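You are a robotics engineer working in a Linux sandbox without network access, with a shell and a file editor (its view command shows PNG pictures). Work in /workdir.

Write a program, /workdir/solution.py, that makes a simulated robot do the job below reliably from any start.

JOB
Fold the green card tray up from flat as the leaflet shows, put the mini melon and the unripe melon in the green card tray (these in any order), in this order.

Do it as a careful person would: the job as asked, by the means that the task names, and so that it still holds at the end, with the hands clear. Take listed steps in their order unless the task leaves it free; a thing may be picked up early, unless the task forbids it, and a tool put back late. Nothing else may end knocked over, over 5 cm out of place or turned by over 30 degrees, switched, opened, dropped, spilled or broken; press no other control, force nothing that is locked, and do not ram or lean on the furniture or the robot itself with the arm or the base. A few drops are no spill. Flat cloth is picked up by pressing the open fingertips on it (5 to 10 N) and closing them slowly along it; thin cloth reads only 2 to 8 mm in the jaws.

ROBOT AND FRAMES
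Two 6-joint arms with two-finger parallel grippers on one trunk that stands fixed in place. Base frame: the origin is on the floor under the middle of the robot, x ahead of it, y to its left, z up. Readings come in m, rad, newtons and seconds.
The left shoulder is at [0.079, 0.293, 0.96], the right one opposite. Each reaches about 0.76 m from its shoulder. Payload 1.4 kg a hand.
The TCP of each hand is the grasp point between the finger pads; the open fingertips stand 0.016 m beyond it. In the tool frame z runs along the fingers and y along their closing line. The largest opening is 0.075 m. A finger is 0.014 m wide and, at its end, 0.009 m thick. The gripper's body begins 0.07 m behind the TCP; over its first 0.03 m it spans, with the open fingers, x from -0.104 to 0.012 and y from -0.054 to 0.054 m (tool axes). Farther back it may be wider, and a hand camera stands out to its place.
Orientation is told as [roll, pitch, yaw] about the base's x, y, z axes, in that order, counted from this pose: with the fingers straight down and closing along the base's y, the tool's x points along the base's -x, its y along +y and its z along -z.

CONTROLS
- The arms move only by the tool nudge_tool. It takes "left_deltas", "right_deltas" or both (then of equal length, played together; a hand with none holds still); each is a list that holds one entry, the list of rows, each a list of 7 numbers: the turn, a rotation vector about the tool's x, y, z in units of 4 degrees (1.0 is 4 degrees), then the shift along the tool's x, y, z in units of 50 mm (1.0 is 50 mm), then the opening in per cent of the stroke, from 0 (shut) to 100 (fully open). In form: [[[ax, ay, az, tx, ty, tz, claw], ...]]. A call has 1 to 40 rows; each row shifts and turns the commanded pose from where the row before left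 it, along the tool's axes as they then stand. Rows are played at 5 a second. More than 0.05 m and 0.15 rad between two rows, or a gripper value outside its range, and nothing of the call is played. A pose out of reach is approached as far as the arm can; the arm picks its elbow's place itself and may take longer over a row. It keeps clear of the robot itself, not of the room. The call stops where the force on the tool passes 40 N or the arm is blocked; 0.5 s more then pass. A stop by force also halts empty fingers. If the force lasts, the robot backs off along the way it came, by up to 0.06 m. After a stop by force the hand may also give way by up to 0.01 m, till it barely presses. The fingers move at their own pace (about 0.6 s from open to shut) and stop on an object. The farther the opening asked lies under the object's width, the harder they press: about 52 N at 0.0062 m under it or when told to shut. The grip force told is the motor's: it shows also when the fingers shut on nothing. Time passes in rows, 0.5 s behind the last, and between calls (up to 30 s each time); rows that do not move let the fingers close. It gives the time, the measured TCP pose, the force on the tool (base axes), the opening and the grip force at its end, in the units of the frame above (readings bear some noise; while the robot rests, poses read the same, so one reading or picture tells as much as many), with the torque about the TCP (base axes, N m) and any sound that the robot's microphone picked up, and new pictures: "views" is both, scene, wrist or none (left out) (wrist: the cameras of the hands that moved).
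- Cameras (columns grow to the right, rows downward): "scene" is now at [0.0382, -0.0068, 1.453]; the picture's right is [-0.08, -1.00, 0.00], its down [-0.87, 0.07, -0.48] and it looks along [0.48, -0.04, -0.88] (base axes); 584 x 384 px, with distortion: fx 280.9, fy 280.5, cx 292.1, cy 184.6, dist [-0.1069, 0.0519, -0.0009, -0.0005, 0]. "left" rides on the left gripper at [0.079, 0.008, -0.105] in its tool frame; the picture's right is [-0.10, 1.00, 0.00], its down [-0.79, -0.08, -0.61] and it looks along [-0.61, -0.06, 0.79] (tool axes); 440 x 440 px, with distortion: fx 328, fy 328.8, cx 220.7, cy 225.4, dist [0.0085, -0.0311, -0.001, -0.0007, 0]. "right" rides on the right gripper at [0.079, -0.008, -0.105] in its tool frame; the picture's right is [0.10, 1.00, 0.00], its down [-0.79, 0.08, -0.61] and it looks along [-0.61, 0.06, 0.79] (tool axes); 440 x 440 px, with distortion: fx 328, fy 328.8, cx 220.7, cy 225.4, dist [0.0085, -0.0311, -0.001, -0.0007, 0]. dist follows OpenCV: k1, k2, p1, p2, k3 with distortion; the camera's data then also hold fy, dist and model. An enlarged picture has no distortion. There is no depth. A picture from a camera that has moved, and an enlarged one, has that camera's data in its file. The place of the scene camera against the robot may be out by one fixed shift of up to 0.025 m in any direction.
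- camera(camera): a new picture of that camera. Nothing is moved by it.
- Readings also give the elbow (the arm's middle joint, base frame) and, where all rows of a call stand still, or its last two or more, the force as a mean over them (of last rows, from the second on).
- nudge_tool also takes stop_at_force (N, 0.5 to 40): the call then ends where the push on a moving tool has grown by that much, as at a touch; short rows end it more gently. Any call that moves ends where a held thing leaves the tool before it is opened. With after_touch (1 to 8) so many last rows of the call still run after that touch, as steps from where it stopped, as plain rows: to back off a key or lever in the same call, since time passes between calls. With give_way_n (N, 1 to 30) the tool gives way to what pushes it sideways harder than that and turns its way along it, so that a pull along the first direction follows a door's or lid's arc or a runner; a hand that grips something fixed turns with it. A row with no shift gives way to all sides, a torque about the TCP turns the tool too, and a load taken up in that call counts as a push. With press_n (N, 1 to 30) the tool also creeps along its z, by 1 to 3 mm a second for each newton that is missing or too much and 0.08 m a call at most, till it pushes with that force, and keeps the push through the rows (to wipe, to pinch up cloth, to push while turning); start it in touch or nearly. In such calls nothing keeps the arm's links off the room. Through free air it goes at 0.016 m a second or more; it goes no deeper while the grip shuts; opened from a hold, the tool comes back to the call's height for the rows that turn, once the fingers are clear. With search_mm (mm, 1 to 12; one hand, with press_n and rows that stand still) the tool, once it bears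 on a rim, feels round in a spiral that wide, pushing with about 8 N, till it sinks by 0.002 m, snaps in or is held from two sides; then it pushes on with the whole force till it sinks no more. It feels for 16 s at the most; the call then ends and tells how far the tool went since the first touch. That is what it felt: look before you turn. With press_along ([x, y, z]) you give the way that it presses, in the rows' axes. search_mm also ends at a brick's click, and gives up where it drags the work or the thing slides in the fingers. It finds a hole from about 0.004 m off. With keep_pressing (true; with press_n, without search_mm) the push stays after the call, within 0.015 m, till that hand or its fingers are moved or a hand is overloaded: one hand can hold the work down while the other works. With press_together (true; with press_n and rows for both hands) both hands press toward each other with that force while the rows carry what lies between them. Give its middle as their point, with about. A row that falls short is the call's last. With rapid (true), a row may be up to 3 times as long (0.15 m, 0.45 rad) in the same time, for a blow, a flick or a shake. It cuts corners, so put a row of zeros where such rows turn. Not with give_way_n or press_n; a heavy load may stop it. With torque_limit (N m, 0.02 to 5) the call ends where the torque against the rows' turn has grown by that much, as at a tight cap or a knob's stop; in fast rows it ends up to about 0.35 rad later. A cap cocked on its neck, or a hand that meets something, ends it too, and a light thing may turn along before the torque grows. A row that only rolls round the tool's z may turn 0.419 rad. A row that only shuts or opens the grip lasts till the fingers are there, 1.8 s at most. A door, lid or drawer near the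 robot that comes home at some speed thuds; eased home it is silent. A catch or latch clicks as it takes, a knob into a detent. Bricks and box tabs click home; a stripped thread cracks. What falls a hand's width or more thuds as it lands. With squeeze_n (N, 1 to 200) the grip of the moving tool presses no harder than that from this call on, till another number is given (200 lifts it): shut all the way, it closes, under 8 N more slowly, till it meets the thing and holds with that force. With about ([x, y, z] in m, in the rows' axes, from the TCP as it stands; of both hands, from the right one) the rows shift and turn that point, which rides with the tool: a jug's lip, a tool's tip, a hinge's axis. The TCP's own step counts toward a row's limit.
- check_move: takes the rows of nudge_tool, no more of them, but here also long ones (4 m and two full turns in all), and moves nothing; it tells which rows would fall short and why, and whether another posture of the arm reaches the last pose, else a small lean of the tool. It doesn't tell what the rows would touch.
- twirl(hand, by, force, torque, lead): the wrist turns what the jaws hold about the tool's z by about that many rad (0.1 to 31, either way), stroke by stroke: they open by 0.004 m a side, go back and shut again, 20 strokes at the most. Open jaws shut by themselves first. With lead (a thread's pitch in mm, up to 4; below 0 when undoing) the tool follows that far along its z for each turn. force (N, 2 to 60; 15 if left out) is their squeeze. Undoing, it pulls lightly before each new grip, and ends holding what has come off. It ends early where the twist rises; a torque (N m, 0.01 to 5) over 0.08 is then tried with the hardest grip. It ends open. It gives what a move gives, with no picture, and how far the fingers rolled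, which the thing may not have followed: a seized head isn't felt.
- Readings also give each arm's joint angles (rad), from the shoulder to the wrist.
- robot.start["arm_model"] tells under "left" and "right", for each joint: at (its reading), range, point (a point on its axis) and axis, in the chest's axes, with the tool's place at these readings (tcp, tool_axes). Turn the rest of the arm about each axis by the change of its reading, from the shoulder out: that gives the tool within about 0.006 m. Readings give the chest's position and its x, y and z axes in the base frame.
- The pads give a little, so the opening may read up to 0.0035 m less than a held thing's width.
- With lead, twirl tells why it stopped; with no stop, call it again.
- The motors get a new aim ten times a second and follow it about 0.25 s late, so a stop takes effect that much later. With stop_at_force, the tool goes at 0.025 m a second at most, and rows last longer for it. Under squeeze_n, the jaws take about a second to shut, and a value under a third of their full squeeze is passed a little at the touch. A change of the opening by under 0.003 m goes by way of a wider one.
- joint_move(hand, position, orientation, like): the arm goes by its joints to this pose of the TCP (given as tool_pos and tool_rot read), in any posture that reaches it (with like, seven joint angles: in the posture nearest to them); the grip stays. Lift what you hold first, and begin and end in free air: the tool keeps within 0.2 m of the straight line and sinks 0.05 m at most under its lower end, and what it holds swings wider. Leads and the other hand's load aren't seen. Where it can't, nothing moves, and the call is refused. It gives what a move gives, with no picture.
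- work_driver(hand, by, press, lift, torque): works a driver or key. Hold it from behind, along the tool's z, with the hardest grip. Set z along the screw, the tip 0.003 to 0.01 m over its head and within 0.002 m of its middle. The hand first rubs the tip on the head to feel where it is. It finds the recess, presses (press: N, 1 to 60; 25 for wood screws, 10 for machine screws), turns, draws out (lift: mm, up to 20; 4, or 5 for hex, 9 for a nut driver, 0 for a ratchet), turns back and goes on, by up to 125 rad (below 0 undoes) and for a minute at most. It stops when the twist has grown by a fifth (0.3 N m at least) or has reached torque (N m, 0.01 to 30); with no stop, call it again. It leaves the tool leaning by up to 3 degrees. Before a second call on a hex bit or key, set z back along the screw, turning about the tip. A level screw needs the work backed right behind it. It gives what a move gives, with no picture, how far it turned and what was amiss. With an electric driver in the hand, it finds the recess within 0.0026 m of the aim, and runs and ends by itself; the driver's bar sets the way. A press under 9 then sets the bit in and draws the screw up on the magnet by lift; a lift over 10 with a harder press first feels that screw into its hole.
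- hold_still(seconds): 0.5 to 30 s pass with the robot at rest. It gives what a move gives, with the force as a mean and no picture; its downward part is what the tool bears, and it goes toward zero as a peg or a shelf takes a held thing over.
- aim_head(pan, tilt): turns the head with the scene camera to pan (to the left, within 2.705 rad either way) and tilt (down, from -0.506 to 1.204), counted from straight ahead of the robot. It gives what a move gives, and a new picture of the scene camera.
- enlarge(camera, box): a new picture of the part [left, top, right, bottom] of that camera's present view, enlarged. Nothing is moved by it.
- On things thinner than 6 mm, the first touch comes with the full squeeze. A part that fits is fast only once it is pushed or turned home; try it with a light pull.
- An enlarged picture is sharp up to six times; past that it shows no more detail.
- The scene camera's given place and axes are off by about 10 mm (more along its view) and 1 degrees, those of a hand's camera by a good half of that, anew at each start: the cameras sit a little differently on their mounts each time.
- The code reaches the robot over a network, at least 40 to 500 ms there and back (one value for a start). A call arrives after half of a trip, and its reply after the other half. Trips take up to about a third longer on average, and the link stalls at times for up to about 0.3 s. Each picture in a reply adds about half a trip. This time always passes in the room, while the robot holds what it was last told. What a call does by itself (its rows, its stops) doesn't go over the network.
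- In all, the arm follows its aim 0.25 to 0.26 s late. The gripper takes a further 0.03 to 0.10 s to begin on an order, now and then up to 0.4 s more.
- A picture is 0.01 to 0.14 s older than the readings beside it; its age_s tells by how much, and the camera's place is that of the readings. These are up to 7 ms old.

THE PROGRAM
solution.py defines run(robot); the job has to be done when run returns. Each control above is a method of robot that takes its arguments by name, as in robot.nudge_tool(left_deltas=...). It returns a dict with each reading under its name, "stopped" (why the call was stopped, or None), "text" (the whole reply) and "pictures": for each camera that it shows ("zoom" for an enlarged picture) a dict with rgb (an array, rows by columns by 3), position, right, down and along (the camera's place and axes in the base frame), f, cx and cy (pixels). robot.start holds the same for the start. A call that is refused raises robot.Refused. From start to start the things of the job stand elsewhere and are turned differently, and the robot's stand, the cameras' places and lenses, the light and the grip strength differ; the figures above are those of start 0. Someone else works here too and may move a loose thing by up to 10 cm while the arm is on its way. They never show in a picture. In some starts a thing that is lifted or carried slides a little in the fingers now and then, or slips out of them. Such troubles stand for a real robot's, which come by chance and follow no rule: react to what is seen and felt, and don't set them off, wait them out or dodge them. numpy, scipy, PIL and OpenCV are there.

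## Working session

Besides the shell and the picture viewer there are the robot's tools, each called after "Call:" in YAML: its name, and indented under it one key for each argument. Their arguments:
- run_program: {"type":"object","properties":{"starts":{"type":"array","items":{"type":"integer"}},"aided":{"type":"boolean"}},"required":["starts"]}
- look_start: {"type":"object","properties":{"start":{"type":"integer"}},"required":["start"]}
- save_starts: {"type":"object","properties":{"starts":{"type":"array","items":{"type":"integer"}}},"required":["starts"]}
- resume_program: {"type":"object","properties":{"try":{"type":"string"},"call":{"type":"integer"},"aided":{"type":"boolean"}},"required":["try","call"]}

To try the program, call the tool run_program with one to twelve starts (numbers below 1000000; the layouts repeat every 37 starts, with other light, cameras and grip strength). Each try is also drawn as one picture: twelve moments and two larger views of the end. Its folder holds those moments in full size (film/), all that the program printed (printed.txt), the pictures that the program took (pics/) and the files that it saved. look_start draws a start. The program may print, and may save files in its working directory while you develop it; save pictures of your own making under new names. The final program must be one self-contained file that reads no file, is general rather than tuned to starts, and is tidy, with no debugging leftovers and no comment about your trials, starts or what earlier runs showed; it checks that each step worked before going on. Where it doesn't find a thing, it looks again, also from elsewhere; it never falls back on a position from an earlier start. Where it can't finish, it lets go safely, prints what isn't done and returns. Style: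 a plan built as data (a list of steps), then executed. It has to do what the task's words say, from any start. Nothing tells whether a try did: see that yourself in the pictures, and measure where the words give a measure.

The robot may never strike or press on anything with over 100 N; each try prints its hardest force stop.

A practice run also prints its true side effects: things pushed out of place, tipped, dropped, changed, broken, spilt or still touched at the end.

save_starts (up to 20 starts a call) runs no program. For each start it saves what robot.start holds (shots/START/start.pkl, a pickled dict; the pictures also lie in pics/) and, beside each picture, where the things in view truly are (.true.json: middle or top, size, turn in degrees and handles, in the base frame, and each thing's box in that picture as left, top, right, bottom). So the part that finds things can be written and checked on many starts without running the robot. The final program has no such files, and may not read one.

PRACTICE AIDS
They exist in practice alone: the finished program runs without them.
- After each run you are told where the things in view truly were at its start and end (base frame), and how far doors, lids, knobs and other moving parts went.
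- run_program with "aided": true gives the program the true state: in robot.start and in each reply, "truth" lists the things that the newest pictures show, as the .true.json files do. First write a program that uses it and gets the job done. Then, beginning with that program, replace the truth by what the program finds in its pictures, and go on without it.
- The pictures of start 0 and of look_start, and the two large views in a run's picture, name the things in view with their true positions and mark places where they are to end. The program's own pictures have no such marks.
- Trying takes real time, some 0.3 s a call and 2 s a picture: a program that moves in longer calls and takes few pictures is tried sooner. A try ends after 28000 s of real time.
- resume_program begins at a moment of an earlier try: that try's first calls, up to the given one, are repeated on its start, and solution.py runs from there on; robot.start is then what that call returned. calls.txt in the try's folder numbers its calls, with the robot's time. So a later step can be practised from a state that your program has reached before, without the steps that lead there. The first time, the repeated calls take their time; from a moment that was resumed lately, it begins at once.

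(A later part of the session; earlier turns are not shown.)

```bash
cd /workdir && sed -n 300,610p src/f_steps.py; cat src/g_run.py; cat dev.py
```

```text
        else:
            raise StepFailed("no arm can slide the tray")
        self.make_way(posture.arm, posture.ends())
        arm, posture = posture.arm, self.line_up(posture, maker)
        poses = [posture.pose(index) for index in range(len(posture.path))]
        if handles:
            self.descend(arm, poses[0])
            rig.move(arm, [poses[0].opened(0.0)] * 3, squeeze_n=LIGHT_SQUEEZE)
            rig.move(arm, [pose.opened(0.0) for pose in poses], step=0.015)
            rig.move(arm, [poses[-1]] * 2, squeeze_n=FULL_SQUEEZE)
        else:
            self.descend(arm, poses[0].shifted(UP * 0.016))
            rig.move(arm, [poses[0].shifted(-UP * 0.002)], step=0.009)
            rig.play(arm, [pose.shifted(-UP * 0.002) for pose in [poses[0]] * 4 + poses], step=0.012,
                     press_n=DRAG_FORCE, press_along=numbers(-posture.R[2]))
            rig.unsure.add(arm)
        self.rise(arm, 0.04)
        self.tray = near
        self.look_back(arm, search=True)

    # ---- folding

    def beside_holder(self, stroke):
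        """The cost of the free arm's best posture for a stroke, and that posture."""
        if not (postures := Postures(OTHER[self.holder], stroke, self.obstacles())):
            return np.inf, None
        cost, _, index = postures.best_beside(self.rig.pose(self.holder).tip[None], self.rig.balls(self.holder)[None], [0], ARM_GAP - 0.007)
        return cost, None if index is None else postures[index]

    def get_set(self, step):
        """Sees that one hand holds the tray down for a step, and lines the other up above its stroke."""
        rig, stroke = self.rig, step.stroke(self.tray)
        cost, hold = plan_hold(step.hold(self.tray, stroke.trays), stroke, self.obstacles())
        if not self.holder or not self.beside_holder(stroke)[0] < cost + 0.6:
            self.let_go()
            if hold is None:
                raise StepFailed("the arms cannot reach that part of the tray")
            self.make_way(hold.arm, hold.ends())
            pose = replace(self.line_up(hold, lambda tray: step.hold(tray, [])), shift=hold.shift).pose(0)
            self.descend(hold.arm, pose.shifted(UP * 0.016))
            rig.move(hold.arm, [pose.shifted(-UP * 0.002)], step=0.009)
            self.holder, self.hold_force = hold.arm, 0
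        if step.hold_force != self.hold_force:
            rig.bear_down(self.holder, step.hold_force)
            self.hold_force = step.hold_force
        _, posture = self.beside_holder(step.stroke(self.tray))
        if posture is None:
            raise StepFailed("the free arm finds no posture for its stroke")
        return self.line_up(posture, step.stroke)

    def set_before(self, posture):
        """Sets the fingertips a little before the start of a stroke. One that starts near the table is fitted
        to its felt height; gives that posture, and whether the table was felt."""
        first = posture.path[0]
        start = posture.pose(0).shifted(-first.lead * 0.014)
        if first.point[2] > TABLE + 0.005:
            self.descend(posture.arm, start)
            return posture, False
        self.descend(posture.arm, start.shifted(UP * 0.016))
        start = start.shifted(UP * (TABLE - first.point[2]))
        height = self.rig.touch_down(posture.arm, start, 0.009)
        return posture.shifted(UP * (height - start.p[2] if height else 0)), bool(height)

    def push_through(self, step, spare=0, **options):
        """Runs a step's stroke, but for so many waypoints at its end."""
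        posture, _ = self.set_before(self.get_set(step))
        arm, first, start = posture.arm, posture.path[0], posture.pose(0)
        run_up = [pushing(arm, start.shifted(first.lead * 0.014 * (t - 1)), first.force * t) for t in (0.33, 0.67)]
        self.expect(step)
        self.rig.move(arm, run_up + posture.aims()[:len(posture.path) - spare], **options)
        self.note("pushed", arm)
        return posture

    def expect(self, step):
        self.tray = self.tray.folded({crease: np.radians(angle) for crease, angle in step.result.items()})

    def withdraw(self, step, arm, way, **options):
        """Takes the hand off the card, and looks what has become of it."""
        self.rig.move(arm, way, step=0.015, **options)
        self.look_back(arm, step.creases())

    def lift_edge(self, step):
        """Where no table is felt the fingertips go lower; if its edge then was in their way, the tray is slid from it."""
        posture, on_table = self.set_before(self.get_set(step))
        posture = posture if on_table else posture.shifted(-UP * 0.006)
        rig, arm, lead, start = self.rig, posture.arm, posture.path[0].lead, posture.pose(0)
        rig.move(arm, [pushing(arm, start.shifted(-lead * before), lead * push - UP * down)
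                       for before, push, down in [(0.009, 1, 2), (0.004, 3, 2), (0, 5, 3), (0, 8, 3), (0, 10, 3), (0, 10, 1)]])
        beyond = lead @ (rig.pose(arm).tip - start.tip)
        self.note(f"at edge {beyond * 1e3:.0f} dz {posture.shift[2] * 1e3:.0f} {on_table}", arm)
        if beyond < 0.02:
            self.expect(step)
            rig.move(arm, posture.shifted(lead * max(beyond - 0.002, 0)).aims())
            self.note("lifted", arm)
        here = Pose(rig.pose(arm).p, posture.R)
        self.withdraw(step, arm, [here.shifted(UP * 0.004), here.shifted(UP * 0.012 - lead * 0.036)])
        if not on_table and not step.done(self):
            places = (self.tray.shifted(lead * by) for by in (0.035, -0.03))
            if goal := next(filter(self.may_stand, places), None):
                self.drag(goal)

    def fold_wall(self, step):
        """The wall is taken on until its ears bear on the flaps, and held there so that the crease takes a set.
        What the hand trails by past upright is made up; a wall that has stood before is pressed harder."""
        force, last = FOLD_FORCES[int(max(self.tray.degrees(*crease) for crease in step.result) > 60)], -SPARE_WAYPOINTS - 1
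        posture = self.push_through(step, SPARE_WAYPOINTS + 5)
        rig, arm, out = self.rig, posture.arm, -posture.path[0].lead
        posture = posture.shifted(-out * np.clip((rig.pose(arm).tip - posture.pose(last - 5).tip) @ out - 0.002, 0, 0.012))
        rig.move(arm, posture.aims()[last - 4:last + 1])
        while last < -1 and rig.load(arm) < force:
            last += 1
            rig.move(arm, [posture.aims()[last]])
        self.note(f"pushed {last}", arm)
        rig.wait(CREASE_SECONDS)
        self.withdraw(step, arm, [posture.pose(last).shifted(UP * up + out * off) for up, off in ((0.015, 0.012), (0.035, 0.035), (0.06, 0.05))])

    def turn_ear(self, step):
        posture = self.push_through(step)
        self.rig.wait(CREASE_SECONDS)
        inward = posture.path[-1].lead
        self.withdraw(step, posture.arm, [posture.pose(index) for index in range(len(posture.path) - 1, -1, -2) if posture.path[index].lead @ inward > 0])

    def nudge(self, step):
        posture = self.push_through(step)
        self.withdraw(step, posture.arm, [posture.pose(0).shifted(-posture.path[0].lead * 0.012)])

    def raise_flap(self, step):
        posture = self.push_through(step)
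        self.rig.wait(CREASE_SECONDS)
        out = -posture.path[0].lead
        self.withdraw(step, posture.arm, [posture.pose(-1).shifted(UP * up + out * off) for up, off in ((0.01, 0.04), (0.035, 0.06))])

    def roll_flap(self, step):
        """Rolls the inner wall down. Then the holding hand lets go, so that the tray can settle between the jaws."""
        rig, out = self.rig, self.tray.way(step.end, 0)
        afresh = self.tray.degrees("inner", step.end) < ROLLED_BEFORE
        posture = self.push_through(step, squeeze_n=FULL_SQUEEZE if afresh else LIGHT_SQUEEZE)
        arm, last, holder, self.holder = posture.arm, posture.pose(-1), self.holder, None
        rig.play(holder, [rig.told[holder].shifted(UP * 0.02)], step=0.007)
        self.seat_tabs(step.end, arm, last.shifted(out * (last.opening - 0.008) / 2).opened(0.0))
        home, here = self.clicks[step.end] > 0, rig.pose(arm).p
        clear = Pose(here, last.R, 0.035) if home else Pose(here + out * 0.008, last.R, FULL_OPENING)
        rig.move(arm, [clear] * 4, squeeze_n=FULL_SQUEEZE)
        rig.move(arm, [clear.shifted(UP * 0.07)], step=0.015)
        self.look_back(arm, () if home else step.creases())
        if self.tray.closed(step.end):
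            self.press_rim(step.end, arm, Pose(np.array([*here[:2], last.p[2] + TABLE + OUTER + CARD - last.tip[2] + posture.shift[2]]), last.R))

    def seat_tabs(self, end, arm, shut):
        """A hard pinch lifts the tabs over the floor and brings them above their slots; a light one, slid down, draws
        them in. The slots are narrow, so this is tried with several squeezes, till the tabs click."""
        rig, before, inward = self.rig, self.rig.clicks - self.clicks[end], self.tray.way(-end, 0)
        for attempt, (pinch, *slides) in enumerate(TAB_SQUEEZES):
            if attempt:
                rig.play(arm, [Pose(rig.pose(arm).p, shut.R, 0.018)] * 3 + [shut.opened(0.018)])
            raised_a_little = shut.shifted(UP * 0.003)
            rig.play(arm, [raised_a_little.shifted(inward * 0.004 * (not attempt))] * 2 + [raised_a_little] * 3, squeeze_n=pinch)
            self.note("pinched", arm)
            for squeeze, depth in zip(slides, (0.008, 0.012)):
                rig.play(arm, [rig.told[arm]] * 3 + [shut.shifted(-UP * depth)] * 3, step=0.003, squeeze_n=squeeze)
                self.note("pressed", arm)
                self.clicks[end] = rig.clicks - before
                if self.clicks[end] >= 2:
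                    return

    def press_rim(self, end, arm, rim):
        """Presses on the top of an end wall, to drive its tabs all the way down."""
        rig, before, above = self.rig, self.rig.clicks, rim.shifted(UP * 0.024)
        rig.move(arm, [rig.told[arm].opened(0.0)] * 3)
        self.descend(arm, above)
        rig.play(arm, [rim, *[pushing(arm, rim, -UP * RIM_FORCE)] * 4], step=0.006)
        self.note("pressed rim", arm)
        rig.move(arm, [above], step=0.012)
        self.rise(arm, 0.05)
        self.clicks[end] += rig.clicks - before

    # ---- the melons

    def holds(self, arm):
        """Whether a hand has a melon in its jaws."""
        if self.held and self.rig.pose(self.held.arm).opening < 0.035:
            self.held = None
        return bool(self.held) and self.held.arm == arm

    def carries(self, name):
        return any(map(self.holds, ARMS)) and self.held.name == name

    def in_tray(self, name):
        return name in self.melons and (np.abs(self.tray.local(self.melons[name].centre)) < [HALF_LENGTH - 0.02, HALF_WIDTH - 0.012, 0.055]).all()

    def from_melon_arm(self, point):
        """How far a point is from the shoulder that is nearest to the melons."""
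        spot = self.rest.at(0, 0) if self.rest else point
        return length((point - min(ARM_BASE.values(), key=lambda base: length(base - spot)))[:2])

    def bring_tray(self, _):
        """Slides the folded tray to where the arm that takes the melons reaches all of its floor."""
        places = sorted(self.places_around(), key=lambda place: max(self.from_melon_arm(place.at(0, 0)), LAY_REACH - 0.025) + 0.3 * place.distance_to(self.tray))
        self.drag(next(filter(self.may_stand, places), self.tray))

    def way_to_roll(self, name):
        """The way in which a melon that is too far for a sure grip comes nearer by rolling, but not off its rest."""
        if not (melon := self.melons.get(name)) or self.in_tray(name) or melon.beyond_reach() < 0:
            return None
        way = min((heading(melon.yaw + side * np.pi / 2) for side in SIDES), key=lambda way: melon.shifted(way * 0.06).beyond_reach())
        at_edge = self.rest and self.rest.bears(melon) and (self.rest.at(0, 0) - melon.centre) @ way < -0.004
        return None if at_edge else way

    def look_closely(self, name, arm, within, retreat):
        """Looks at a melon with the hand's camera, and gives how far that shifts it; if it is not about where it was, the hand goes back."""
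        planned = self.melons[name]
        seen = min((melon for melon, _ in find_melons(self.eyes.hand(arm)).values()), key=lambda melon: length(melon.centre - planned.centre), default=None)
        if not seen or length(seen.centre - planned.centre) > within:
            self.rig.move(arm, [retreat], step=0.015)
            raise Moved(f"the {name} is not where it was")
        self.melons[name] = seen
        return seen.centre - planned.centre

    def plan_at(self, name, makers, arms, like=None):
        """The best of some strokes at a melon, where the hand's readings would have it; best with the tool's axes like these."""
        def choice(arm, maker):
            stroke = maker(melon.shifted(-self.eyes.hand_error(arm)), arm)
            return arm, stroke if like is None else replace(stroke, toll=lambda R: stroke.toll(R) + 5 * (3 - (R * like).sum((1, 2))))

        melon = self.melons[name]
        ground = Ground(melon.centre[2] - self.eyes.hand_error(arms[0])[2] - 0.031)
        return plan_alone([choice(arm, maker) for arm in arms for maker in makers], [ground, self.tray, *self.obstacles(melon, self.rest)])[1]

    def roll_melon(self, step):
        """Rolls a far melon a little nearer; the next rail of the rest stops it."""
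        rig, name = self.rig, step.melon
        self.let_go()
        self.find_melon(name)
        if (way := self.way_to_roll(name)) is None:
            return
        makers = [partial(melon_roll, way=way, over=over) for over in (0.02, 0.014, 0.008, 0.002)]
        if not (posture := self.plan_at(name, makers, ARMS)):
            raise StepFailed(f"no hand can reach over the {name}")
        arm, lookout = posture.arm, posture.pose(0).shifted(UP * 0.015 - posture.R[:, 2] * 0.06).opened(FULL_OPENING)
        self.travel(arm, lookout)
        self.look_closely(name, arm, 0.05, lookout)
        posture = self.plan_at(name, makers, [arm], posture.R) or posture
        rig.move(arm, [lookout.opened(0.0)] * 3 + [posture.pose(0)], step=0.015)
        rig.move(arm, posture.aims(), step=0.005)
        self.note("rolled", arm)
        rig.move(arm, [posture.pose(-1).shifted(UP * 0.03)], step=0.012)
        self.find_melon(name)

    def pick_melon(self, step):
        """Closes in on a melon in stages, looking at it anew at each."""
        rig, name = self.rig, step.melon
        self.let_go()
        self.find_melon(name)
        if self.in_tray(name):
            return
        makers = [partial(melon_grasp, short=short, back=back) for short, back in GRASP_DEPTHS]
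        if not (posture := self.plan_at(name, makers, ARMS)):
            raise StepFailed(f"no hand can reach the {name}")
        arm = posture.arm
        self.travel(arm, posture.pose(0))
        for stage in (1, 2, 3):
            self.look_closely(name, arm, 0.06 / stage, posture.pose(0))
            posture = self.plan_at(name, makers, [arm], posture.R) or posture
< truncated lines 264-313 >
...ext, and is passed over when its tries are spent.
    """
    name: str
    action: Callable
    done: Callable
    stroke: Callable = None
    hold: Callable = None
    result: dict = field(default_factory=dict)
    also_moves: tuple = ()
    hold_force: float = 18
    end: int = 0
    melon: str = ""
    tries: int = 4
    needed: bool = True

    def creases(self):
        return (*self.result, *self.also_moves)


WALL_NAMES, END_NAMES = {-1: "near", 1: "far"}, {-1: "left", 1: "right"}


def wall_steps(side, inland):
    wall, name = ("wall", side), f"the {WALL_NAMES[side]} long wall"
    lift = Step(f"lift {name}", Job.lift_edge, lambda job: job.tray.degrees(*wall) > 8, lambda tray: edge_lift(tray, wall, inland),
                lambda tray, trays: wall_hold(tray, side, trays), {wall: 18}, hold_force=24, tries=6)
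    fold = Step(f"fold {name}", Job.fold_wall, lambda job: job.tray.degrees(*wall) > 72, lambda tray: wall_fold(tray, side),
                lambda tray, trays: fold_hold(tray, side, trays), {wall: 86, ("ear", -1, side): -12, ("ear", 1, side): -12}, hold_force=24)
    return lift, [fold, replace(fold, name=f"crease {name} again", done=lambda job: job.tray.degrees(*wall) > 81, tries=2, needed=False)]


def end_steps(end, inland):
    """The steps that turn an end's ears in, and those that close the end over them."""
    outer, inner, name = ("outer", end), ("inner", end), f"the {END_NAMES[end]} end"
    walls, ears = [("wall", side) for side in SIDES], [("ear", end, side) for side in SIDES]

    def hold(tray, trays):
        return end_hold(tray, end, trays)

    def rolled(job):
        return job.tray.closed(end)

    def lifted(job):
        start, rising, *_ = job.tray.panels()[inner]
        return rolled(job) or (start + INNER * rising)[2] > TABLE + 0.01

    def ear_steps(side):
        ear, wall, ear_name = ("ear", end, side), ("wall", side), f"the {WALL_NAMES[side]} ear of {name}"
        turn_in = Step(f"turn in {ear_name}", Job.turn_ear, lambda job: rolled(job) or job.tray.degrees(*ear) > 70,
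                       lambda tray: ear_turn(tray, end, side), hold, {ear: 87}, (wall,))
        return (turn_in,
                replace(turn_in, name=f"square {ear_name}", done=lambda job: rolled(job) or job.tray.degrees(*ear) > 81, tries=2, needed=False),
                Step(f"straighten the {WALL_NAMES[side]} long wall", Job.nudge, lambda job: rolled(job) or job.tray.degrees(*wall) > 84,
                     lambda tray: wall_nudge(tray, side), hold, {wall: 86}, tries=2, needed=False))

    turn_in, square, straighten = zip(*map(ear_steps, SIDES))
    roll = Step(f"roll the inner wall of {name} over", Job.roll_flap, rolled, lambda tray: flap_roll(tray, end), hold,
                {outer: 90, inner: 180}, hold_force=15, end=end)
    return [turn_in[0], square[0], turn_in[1], square[1]], [
        *turn_in, *square, *straighten,
        Step(f"lift the flap of {name}", Job.lift_edge, lifted, lambda tray: edge_lift(tray, outer, inland), hold, {outer: 6, inner: 6}, hold_force=22, tries=6),
        Step(f"raise the outer wall of {name}", Job.raise_flap, lambda job: job.tray.degrees(*outer) > 24, lambda tray: flap_raise(tray, end),
             hold, {outer: 50, inner: 10}, (*walls, *ears)),
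        roll, replace(roll, name=f"seat the tabs of {name}", done=lambda job: job.clicks[end] >= 2, tries=2, needed=False)]


def melon_steps(name):
    return [Step(f"roll the {name} nearer", Job.roll_melon, lambda job: job.way_to_roll(name) is None, melon=name, needed=False),
            Step(f"pick up the {name}", Job.pick_melon, lambda job: job.in_tray(name) or job.carries(name), melon=name, tries=6),
            Step(f"lay the {name} in the tray", Job.lay_melon, lambda job: job.in_tray(name), melon=name, tries=6)]


def make_plan(job):
    """The stages in the leaflet's order. Within a stage, the first step that is not done is the next."""
    (lift_near, fold_near), (lift_far, fold_far) = (wall_steps(side, job.inland) for side in SIDES)
    (left_ears, close_left), (right_ears, close_right) = (end_steps(end, job.inland) for end in SIDES)
    nearest_first = sorted(MELONS, key=lambda name: job.from_melon_arm(job.melons[name].centre) if name in job.melons else np.inf)
    hemmed_in = job.effort([lift_near], job.better_place([lift_near, fold_near[0]]) or job.tray) > 5.5 ** 2
    return [("raise the long walls", [lift_far, *fold_far, lift_near, *fold_near] if hemmed_in else [lift_far, lift_near, *fold_near, *fold_far]),
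            ("turn the ears in", [replace(step, tries=2, needed=False) for step in left_ears] + right_ears),
            ("close the right end", close_right),
            ("close the left end", close_left),
            ("bring the tray within reach", [Step("slide the tray nearer", Job.bring_tray, lambda job: job.from_melon_arm(job.tray.at(0, 0)) < LAY_REACH, tries=2, needed=False)]),
            ("put the melons in the tray", [step for name in nearest_first for step in melon_steps(name)])]


def do_stage(job, steps, later):
    """Works through a stage, and backs off, looks and tries again where a step goes wrong. At its end the tray is looked over."""
    tries = Counter()

    def next_step():
        return next((step for step in steps if not step.done(job) and (step.needed or tries[step] < step.tries)), None)

    while step := next_step():
        if tries[step] >= step.tries:
            raise StepFailed(f"could not {step.name}")
        tries[step] += 1
        try:
            if step.stroke:
                ahead = [fold for fold in steps + later * bool(job.handles()) if fold.stroke and fold.needed and not fold.done(job)]
                job.make_room(list(dict.fromkeys([step, *ahead])))
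            job.begin(step)
            step.action(job, step)
            if step.stroke and not next_step():
                job.inspect()
        except Moved as trouble:
            job.note(f"MOVED {trouble}", "left")
            tries[step] -= 0.75
        except StepFailed as trouble:
            print(f"Trouble in trying to {step.name}: {trouble}")
            job.back_off()
            with suppress(StepFailed):
                job.look(ARMS, list(dict.fromkeys([*step.creases(), *job.tray.loose_creases()])))


def run(robot):
    job, plan = JOB(robot), [("the whole job", [])]
    try:
        job.survey()
        plan = make_plan(job)
        while plan:
            do_stage(job, plan[0][1], [step for _, steps in plan[1:] for step in steps])
            plan.pop(0)
    except StepFailed as trouble:
        print(f"Stopped: {trouble}. Not done: {'; '.join(title for title, _ in plan)}.")
    job.back_off()
import pickle, time
np.set_printoptions(precision=3, suppress=True, linewidth=170)
_print = print
def print(*a):
    if __name__ == 'mock': return _print(*a)
    with open('trace.txt', 'a') as f: _print(*a, file=f)
def truth_of(reply): return {t['name'].replace('green card tray ', ''): t for t in reply.get('truth', [])}
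def tray_from_truth(T, old=None):
    if 'green card tray' in T:
        t = T['green card tray']; y = np.radians(t['yaw'])
        if old is not None: y = old.yaw + (y - old.yaw + np.pi/2) % np.pi - np.pi/2
        else: y = y if np.sin(y) < 0 else y - np.pi
        tray = Tray(t['centre'][0], t['centre'][1], y)
    else: tray = Tray(old.x, old.y, old.yaw)
    if old is not None: tray.angles = dict(old.angles)
    tops = {}
    for n, t in T.items():
        if 'pivot' not in t: continue
        u, v, _ = tray.local(np.array(t['pivot'])); e, s, a = int(np.sign(u)), int(np.sign(v)), np.radians(t['now'])
        if 'ear' in n: tray.angles['ear', e, s] = a
        elif 'outer' in n: tray.angles['outer', e] = a
        elif 'top' in n or 'inner' in n: tops.setdefault(e, []).append(a)
        else: tray.angles['wall', s] = a
        if 'top' in n: TOPS[e] = f'(t{t["now"]:.0f})'
    for e, a in tops.items(): tray.angles['inner', e] = 2*np.mean(a)
    return tray
def leaflet_from_truth(t):
    y = np.radians(t['yaw']); back = heading(y + np.pi/2); c = np.array([*t['centre'][:2], TABLE])
    if back @ c < 0: back = -back
    return Leaflet(c - back*0.0965, back)
def fmt(tray):
    A = {k: int(round(np.degrees(a))) for k, a in tray.angles.items()}
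    return (f"({tray.x:.3f},{tray.y:.3f},{np.degrees(tray.yaw):.0f}) W{A['wall',-1]},{A['wall',1]} " +
            ' '.join(f"[{e:+d} E{A['ear',e,-1]},{A['ear',e,1]} O{A['outer',e]} I{A['inner',e]}{TOPS.get(e,'')}]" for e in SIDES if any(abs(a) > 1 for k, a in A.items() if k[0] != 'wall' and k[1] == e)))
TOPS = {}
CALLS = [0]; PICS = [0]; TRUE = {'tray': None, 'things': {}}; OVERRIDE = False
def keep(*item):
    if __name__ != 'mock':
        with open(f'log{CALLS[0]//250:02}.pkl', 'ab') as f: pickle.dump(item, f)
_call = Rig.call
def call(self, control, **k):
    CALLS[0] += 1
    t0 = self.reply['clock']; r = _call(self, control, **k)
    rows = max([len(v[0]) for n, v in k.items() if n.endswith('_deltas')], default=0)
    if rows and not r['stopped'] and r['clock'] - t0 < rows*.2 + .45: print(f"   SHORT call {CALLS[0]} {r['clock']-t0:.1f}s for {rows} rows")
    picture = None
    if control in ('camera', 'enlarge'):
        PICS[0] += 1; picture = dict(next(iter(r['pictures'].values())) if control == 'x' else r['pictures']['zoom' if control == 'enlarge' else k['camera']])
        picture['rgb'] = cv2.imencode('.png', picture['rgb'])[1].tobytes()
        if T := truth_of(r):
            TRUE['things'].update(T)
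            if TRUE['tray'] or 'green card tray' in T: TRUE['tray'] = tray_from_truth(T, TRUE['tray'])
    keep('call', CALLS[0], control, k, {n: v for n, v in r.items() if n not in ('pictures', 'arm_model', 'text') and (picture or n != 'truth')}, picture)
    if r['heard']: print('   HEARD', r['heard'])
    if r['stopped']: print(f'   STOP #{CALLS[0]}', r['stopped'][:90])
    return r
Rig.call = call
def off(a, b):
    d = np.degrees(a.numbers() - b.numbers()); names = ['W-', 'W+', 'E--', 'E-+', 'E+-', 'E++', 'O-', 'O+', 'I-', 'I+']
    return f"{a.distance_to(b)*1e3:.0f}mm " + ' '.join(f'{n}{x:+.0f}' for n, x in zip(names, d[3:]) if abs(x) > (8 if n[0] == 'I' else 3.5))
class DevEyes(Eyes):
    def scene(self, around=None):
        self.taken.append(Eyes.scene(self, around)); return self.taken[-1]
    def hand(self, arm):
        self.taken.append(Eyes.hand(self, arm)); return self.taken[-1]
    def calibrate(self, arms, hands):
        seen = Eyes.calibrate(self, arms, hands); true = TRUE['tray']
        if seen: print('survey', fmt(seen.tray), f'share {seen.share:.2f}', true and off(seen.tray, true), 'scene', (seen.views[0].error*1e3).round(), 'mounts', {a[0]: (m*1e3).round().tolist() for a, m in self.mounts.items()})
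        keep('calibrate', CALLS[0], self.scene_error)
        return seen
    def sight(self, tray, arms, creases, search):
        self.taken = []; first = CALLS[0] + 1; before = [self.hand_error(a) for a in arms]
        seen = Eyes.sight(self, tray, arms, creases, search); true = TRUE['tray']
        keep('sight', first, CALLS[0], tray.numbers(), arms, creases, search, self.scene_error, self.mounts, seen.tray.numbers(), [v.error for v in seen.views], seen.share, true and true.numbers())
        self.remark = f"s{seen.share:.2f}{'W' * (len(self.taken) > len(arms) + 1)} d{((seen.views[1].error[:3] - before[0])*1e3).round()}"
        if true: self.remark += ' off ' + off(seen.tray, true)
        return seen
class DevJob(Job):
    def __init__(self, robot):
        Job.__init__(self, robot); self.eyes = DevEyes(self.rig); self.eyes.taken = []
        keep('start', {**{k: v for k, v in robot.start.items() if k != 'pictures'}}, self.eyes.casts)
        if T := truth_of(robot.start): TRUE['things'].update(T); TRUE['tray'] = tray_from_truth(T) if 'green card tray' in T else None
    def survey(self):
        Job.survey(self); T = TRUE['things']
        print('leaflet', self.leaflet.foot[:2], round(np.degrees(np.arctan2(*self.leaflet.back[1::-1]))), 'leaflet' in T and (leaflet_from_truth(T['leaflet']).foot - self.leaflet.foot)[:2])
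    def note_melons(self, views):
        seen = Job.note_melons(self, views); T = TRUE['things']; keep('melons', CALLS[0], len(views), {n: (self.melons[n].centre, self.melons[n].yaw) for n in seen})
        print('   melons', *(f"{n[0]} {self.melons[n].centre}" + (f" off {((self.melons[n].centre - T[n]['centre'])*1e3).round()} {(np.degrees(self.melons[n].yaw) - T[n]['yaw'] + 90) % 180 - 90:.0f}" if n in T else '') for n in sorted(seen)))
        return seen
    def begin(self, step): print(f"== #{CALLS[0]} {self.rig.reply['clock']:.0f}s {step.name}")
    def look(self, arms, creases=(), search=False):
        try: return Job.look(self, arms, creases, search)
        finally: print(f"   {'SEE' if creases or search else 'aim'} {arms[0][0]}", fmt(self.tray) if creases or search else '', getattr(self.eyes, 'remark', ''))
    def drag(self, goal):
        print(f'== #{CALLS[0]} drag to', fmt(goal)[:19]); Job.drag(self, goal)
    def look_closely(self, name, *a):
        d = Job.look_closely(self, name, *a); T = TRUE['things']; m = self.melons[name]
        print('   close', (d*1e3).round(), name in T and f"off {((m.centre - T[name]['centre'])*1e3).round()} {(np.degrees(m.yaw) - T[name]['yaw'] + 90) % 180 - 90:.0f}")
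        return d
    def note(self, tag, arm):
        rig, tray = self.rig, self.tray
        f = np.array(rig.reply[arm + '_wrist_force']); p = rig.pose(arm)
        s = f"   {tag} {arm[0]} {(tray.local(p.tip)*1e3).round()} F{np.array([f@tray.way(1,0), f@tray.way(0,1), f[2]]).round()} w{p.opening*1e3:.1f}"
        if TRUE['tray'] and __name__ != 'mock' and tag.split()[0] in ('pushed', 'pinched', 'lifted', 'pressed'): rig.call('camera', camera=arm); s += ' ' + (fmt(TRUE['tray']) if tag[:3] not in ('pin', 'pre') else ' '.join(f"O{TRUE['tray'].degrees('outer', e):.1f} I{TRUE['tray'].degrees('inner', e):.1f}{TOPS.get(e)}" for e in [int(np.sign(tray.local(p.tip)[0]))]))
        print(s)
    def get_set(self, step):
        p = Job.get_set(self, step); T = self.tray; R = p.R
        print(f"   hold {(T.local(self.rig.pose(self.holder).tip)[:2]*1e3).round()} posture {p.arm[0]} at {(T.local(p.path[0].point + p.shift)*1e3).round()} z({R[:,2]@T.way(1,0):.2f},{R[:,2]@T.way(0,1):.2f}) x{np.degrees(np.arctan2(R[:,0]@T.way(0,1),R[:,0]@T.way(1,0))):.0f}")
        return p
    def plan_at(self, name, makers, arms, like=None):
        p = Job.plan_at(self, name, makers, arms, like); m = self.melons[name]
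        if p:
            d = (m.centre - self.eyes.hand_error(p.arm) - p.path[0].point)[:2]
            print(f"   {makers[0].func.__name__[6:]} {p.arm[0]} {getattr(p.path[-1], 'offset', [0]*3)[2]*1e3:.0f}/{length(d)*1e3:.0f} tilt {np.degrees(np.arccos(-p.R[2,2])):.0f} slope {np.degrees(np.arcsin(abs(p.R[2,1]))):.0f} cam {p.R[2,0]:.1f} skew {np.degrees(np.arcsin(abs(p.R[:,1]@heading(m.yaw)))):.0f}")
        return p
JOB = DevJob
```

```bash
cd /workdir && sed -n 560,606p src/f_steps.py; sed -n 1,12p src/g_run.py; cat t41.py; cat t40.py; cat mock.py
```

```text
        for stage in (1, 2, 3):
            self.look_closely(name, arm, 0.06 / stage, posture.pose(0))
            posture = self.plan_at(name, makers, [arm], posture.R) or posture
            lag, free = rig.told[arm].p - rig.pose(arm).p, rig.load(arm)
            rig.move(arm, [posture.pose(index).shifted(lag) for index in (stage - 1, stage)], step=0.01)
            self.note(f"stage {stage} lag {(lag * 1e3).round()} now {((posture.pose(stage).p - rig.pose(arm).p) @ posture.R * 1e3).round()}", arm)
        if length(posture.pose(3).p - rig.pose(arm).p) > 0.011:
            rig.move(arm, [posture.pose(1)], step=0.01)
            raise StepFailed(f"the fingers did not get round the {name}")
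        if rig.load(arm) > free + 4:
            lag = lag + UP * 0.008
            rig.move(arm, [posture.pose(3).shifted(lag)])
        grip = posture.pose(-1).shifted(lag)
        rig.move(arm, [grip], step=0.002)
        rig.move(arm, [grip.opened(0.0)] * 5, squeeze_n=MELON_SQUEEZE)
        melon = self.melons.pop(name)
        axis, offset = heading(melon.yaw) @ posture.R, (melon.centre - self.eyes.hand_error(arm) - posture.pose(-1).p) @ posture.R
        self.held = Held(name, arm, rig.pose(arm).opening, offset * [1, 0, 1], np.arctan(axis[2] / axis[0]))
        self.note("gripped", arm)
        self.rise(arm, 0.05)
        self.note("risen", arm)

    def lay_melon(self, step):
        """Sets the held melon down on the tray's floor, and looks whether it lies there."""
        rig, held, arm = self.rig, self.held, self.held.arm
        others = [melon for name, melon in self.melons.items() if self.in_tray(name)]
        makers = [partial(melon_lay, held=held, spin=spin, others=others) for spin in np.arange(18) * np.pi / 9]
        (_, posture), maker = min(((plan_alone([(arm, maker(self.tray))], self.obstacles()), maker) for maker in makers),
                                  key=lambda option: option[0][0])
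        if posture is None:
            raise StepFailed("the hand cannot get into the tray")
        self.make_way(arm, posture.ends())
        posture = self.line_up(posture, maker)
        pose = posture.pose(-1)
        self.descend(arm, pose.shifted(UP * 0.03).opened(0.0))
        height = rig.touch_down(arm, pose.opened(0.0), 0.023)
        posture = posture.shifted(UP * ((height or rig.pose(arm).p[2]) - pose.p[2]))
        self.note(f"laid {posture.shift[2] * 1e3:.0f}", arm)
        pose = posture.pose(-1)
        rig.move(arm, [pose.opened(0.0)] + [pose.opened(held.width + more) for more in (0.004, 0.008, 0.014)], squeeze_n=FULL_SQUEEZE)
        self.held = None
        rig.move(arm, [posture.pose(0)], step=0.012)
        self.look_back(arm)
        self.find_melon(held.name)


# ------------------------------------------------------------------ the plan

@dataclass(eq=False)
class Step:
    """One step: its action, the test that it is done, and for a fold its stroke, its hold and the angles it should leave.

    A step that is not needed only tidies up for the next, and is passed over when its tries are spent.
    """
    name: str
    action: Callable
    done: Callable
    stroke: Callable = None
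from t40 import *
def find_table(views):
    """The outline of the table top, as far as it is seen: all between the patches that most views show in its warm colour."""
    grid, votes = np.stack(np.meshgrid(np.arange(0.05, 0.9, 0.005), np.arange(-0.5, 0.6, 0.005), [TABLE]), -1)[:, :, 0], 0
    for view in views:
        pixels = view.project(grid)[0]
        warmth, shown = sample(view.ratios[..., 1], pixels), sample(np.float32(~view.robot), pixels) > 0.99
        usual = np.median(np.append(warmth[shown & (warmth > 1.5 * WARM)], 2 * WARM))
        votes = votes + shown * np.sign(0.3 * usual - np.abs(warmth - usual))
    top = cv2.morphologyEx(np.uint8(votes > 1), cv2.MORPH_OPEN, np.ones((5, 5)))
    return grid[top > 0],votes
ims=[]
for f in sorted(glob.glob('surveys/*.pkl'),key=lambda f:int(f[:-4].split('start')[1])%37):
    run=f[8:-4]; views,tray,lf=survey_of(run); s=230
    X,Y=np.meshgrid(np.arange(0.85,0.05,-1/s),np.arange(0.55,-0.45,-1/s),indexing='ij'); G3=np.dstack([X,Y,np.full_like(X,TABLE)])
    acc=0;n=0
    for v in views:
        px=v.project(G3)[0]; ok=(sample(np.float32(~v.robot),px)>.99)[...,None]; acc=acc+sample(picture_of(v),px)*ok*1.; n=n+ok
    o=np.uint8(np.clip(acc/np.maximum(n,1)*1.3,0,255)).copy()
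    pts,votes=find_table(views); hull=cv2.convexHull(np.float32(pts[:,:2]))[:,0]
    cv2.polylines(o,[np.int32(np.column_stack([(.55-hull[:,1])*s,(.85-hull[:,0])*s]))],True,(0,0,255),1)
    cv2.putText(o,f"{int(run.split('start')[1])%37}",(4,14),0,.5,(0,255,255),1); ims.append(o)
montage(ims,7)
import os; os.environ['OMP_NUM_THREADS']=os.environ['OPENBLAS_NUM_THREADS']='1'
from vlib import *
def survey_of(run):
    V,t,lf=pickle.load(open(f'surveys/{run}.pkl','rb')); return [View(**v) for v in V],Tray.of(t),Leaflet(*lf)
if __name__=='__main__':
  ims=[]
  for run in sys.argv[1:]:
    views,tray,lf=survey_of(run); s=200
    X,Y=np.meshgrid(np.arange(0.9,0.05,-1/s),np.arange(0.6,-0.5,-1/s),indexing='ij'); G3=np.dstack([X,Y,np.full_like(X,TABLE)])
    ring=np.array([tray.at(e*u,v) for e in SIDES for u,v in [(0,.15),(.05,.15),(.1,.15),(.15,.15),(.21,.1),(.24,.1)]])[None]
    for v in views:
        px=v.project(G3)[0]; r=sample(v.ratios,px); ok=sample(np.float32(~v.robot),px)>.99
        w=np.clip(r[...,1]*300,0,255).astype('u1'); o=cv2.applyColorMap(w,cv2.COLORMAP_JET); o[~ok]=0
        ims.append(o)
  montage(ims,7)
"""Kinematic smoke test: python3 mock.py START [-v].  Strokes are assumed to work, the eyes are faked (-e: real eyes on the start pictures)."""
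import os; os.environ['OMP_NUM_THREADS']=os.environ['OPENBLAS_NUM_THREADS']='1'
import sys, json, pickle, time, io, contextlib, numpy as np
G = {'__name__': 'mock'}; import types; sys.modules['mock'] = types.ModuleType('mock'); exec(compile(open('/workdir/sol_full.py' if '-m' not in sys.argv else '/workdir/solution.py').read(), 'solution.py', 'exec'), G); globals().update({k: v for k, v in G.items() if not k.startswith('__') and k != 'print'})
class Refused(Exception): pass
class Robot:
    Refused = Refused
    def __init__(s, N):
        s.start = pickle.load(open(f'/workdir/shots/{N}/start.pkl', 'rb')); s.clock = 0; s.calls = 0; s.N = N; s.least = 0; s.heard = ''
        s.things = {t['name'].replace('green card tray ', ''): t for c in ('scene', 'left', 'right') for t in json.load(open(f'/workdir/shots/{N}/pics/000_{c}.true.json'))['things']}
        s.P = {a: Pose(np.array(s.start[a+'_tool_pos']), Rotation.from_euler('xyz', s.start[a+'_tool_rot']).as_matrix() @ TOOL_DOWN, .075) for a in ARMS}
    def reply(s, stopped=None, **k):
        s.calls += 1; r = dict(stopped=stopped, text='', clock=s.clock, heard=s.heard, **k); s.heard = ''
        for a, P in s.P.items():
            P = P.shifted(UP * max(0, TABLE - P.tip[2]))
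            q = joints_for(a, P)
            if joint_room(q) < -0.03:
                far = 0
                while np.isnan(q).any(): P = P.shifted(-.002 * unit(P.p - ARM_BASE[a])); q = joints_for(a, P); far += 2
                print('   MOCK out of range', a, far or q.round(2))
            r.update({a+'_tool_pos': list(P.p), a+'_tool_rot': list(Rotation.from_matrix(P.R @ TOOL_DOWN).as_euler('xyz')), a+'_gripper_width': max(P.opening, s.least),
                      a+'_joint angles': list(np.insert(q, 2, 0)), a+'_wrist_force': [0, 0, 3000 * max(0, TABLE - s.P[a].tip[2]) + 9 * (s.least > 0 and P.p[2] < TABLE + .036)], a+'_finger_force': 0})
        return r
    def nudge_tool(s, squeeze_n=None, **k):
        s.clock += .7
        if squeeze_n: s.least = .053 * (squeeze_n == MELON_SQUEEZE)
        for a in ARMS:
            for row in k.get(a+'_deltas', [[]])[0]:
                row = np.array(row); P = s.P[a]; s.clock += .2
                assert len(k[a+'_deltas'][0]) <= 40 and length(row[3:6]) <= 1 and length(row[:3])*np.radians(4) <= .15 and np.isfinite(row).all(), row
                s.P[a] = P = Pose(P.p + P.R @ row[3:6]*.05, P.R @ turn(row[:3]*np.radians(4)), row[6]*.00075)
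        return s.reply()
    def joint_move(s, hand, position, **k): s.clock += 1; s.P[hand] = Pose(np.array(position), s.P[hand].R, s.P[hand].opening); return s.reply()
    def hold_still(s, seconds): s.clock += seconds; return s.reply()
    def camera(s, camera): return s.reply(pictures={camera: s.start['pictures'][camera]})
    def enlarge(s, camera, box): return s.reply(pictures={'zoom': s.start['pictures'][camera]})
class MockJob(DevJob):
    def __init__(s, robot):
        DevJob.__init__(s, robot); T = robot.things; e = s.eyes
        s.true = {k: Melon(np.array(T[k]['centre']), np.radians(T[k]['yaw'])) for k in MELONS}
        if '-e' in sys.argv: return
        e.hand = e.scene = lambda *a: e.whole_scene
        V = replace(e.whole_scene, error=np.zeros(6))
        e.calibrate = lambda arms, hands: Sighting(tray_from_truth(T), [V]*7, np.full(7, 99), np.full(7, 99))
        e.sight = lambda tray, arms, *a: Sighting(tray, [V]*(1+len(arms)), np.full(1, 99), np.full(1, 99))
        G['find_leaflet'] = lambda *a: Leaflet(*pickle.load(open('/workdir/leaf.pkl', 'rb'))[robot.N % 37])
        G['find_melons'] = lambda *a: {k: (m, 1) for k, m in s.true.items() if not (s.held and s.held.name == k)}
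    def note(s, tag, arm):
        if tag == 'rolled': k = s.step.melon; s.true[k] = s.true[k].shifted(s.way_to_roll(k) * .034); print('MOCK roll', s.step.name[9], s.rig.reply['clock'] // 1)
        if tag == 'pressed': s.rig.clicks += 2
        if tag.startswith('laid'): s.true[s.held.name] = Melon(s.rig.pose(arm).p + s.rig.pose(arm).R @ s.held.offset + UP * .014, np.arctan2(*s.rig.pose(arm).R[1::-1, 0]))
        DevJob.note(s, tag, arm)
    def begin(s, step): s.step = step; DevJob.begin(s, step)
    def get_set(s, step):
        stroke = step.stroke(s.tray); s.costs.append(plan_hold(step.hold(s.tray, stroke.trays), stroke, s.obstacles())[0]); return DevJob.get_set(s, step)
    costs = []
G['JOB'] = MockJob; G['pushing'] = lambda arm, pose, force: pose
def one(N):
    R = Robot(N); out = io.StringIO(); t0 = time.process_time(); MockJob.costs = []
    with contextlib.redirect_stdout(out):
        try: G['run'](R)
        except Exception: import traceback; print('Trouble', traceback.format_exc()[-700:].replace('\n', '\nTrouble '))
    text = out.getvalue(); t = tray_from_truth(R.things)
    if '-v' not in sys.argv: text = ' ; '.join(dict.fromkeys(l.replace('Trouble in trying to', '!')[:150].split('drag ')[-1] for l in text.split('\n') if any(w in l for w in ('Trouble', 'Stopped', 'MOCK', 'drag'))))
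    return f"{N} {fmt(t)[:18]} {R.clock:.0f}s cpu {time.process_time()-t0:.0f} costs {' '.join(f'{c:.0f}' for c in MockJob.costs)} {text}"
if __name__ == '__main__':
    from multiprocessing import Pool
    Ns = [int(a) for a in sys.argv[1:] if a[0] != '-'] or range(37)
    for line in Pool(2).imap(one, Ns): print(line, flush=True)
```

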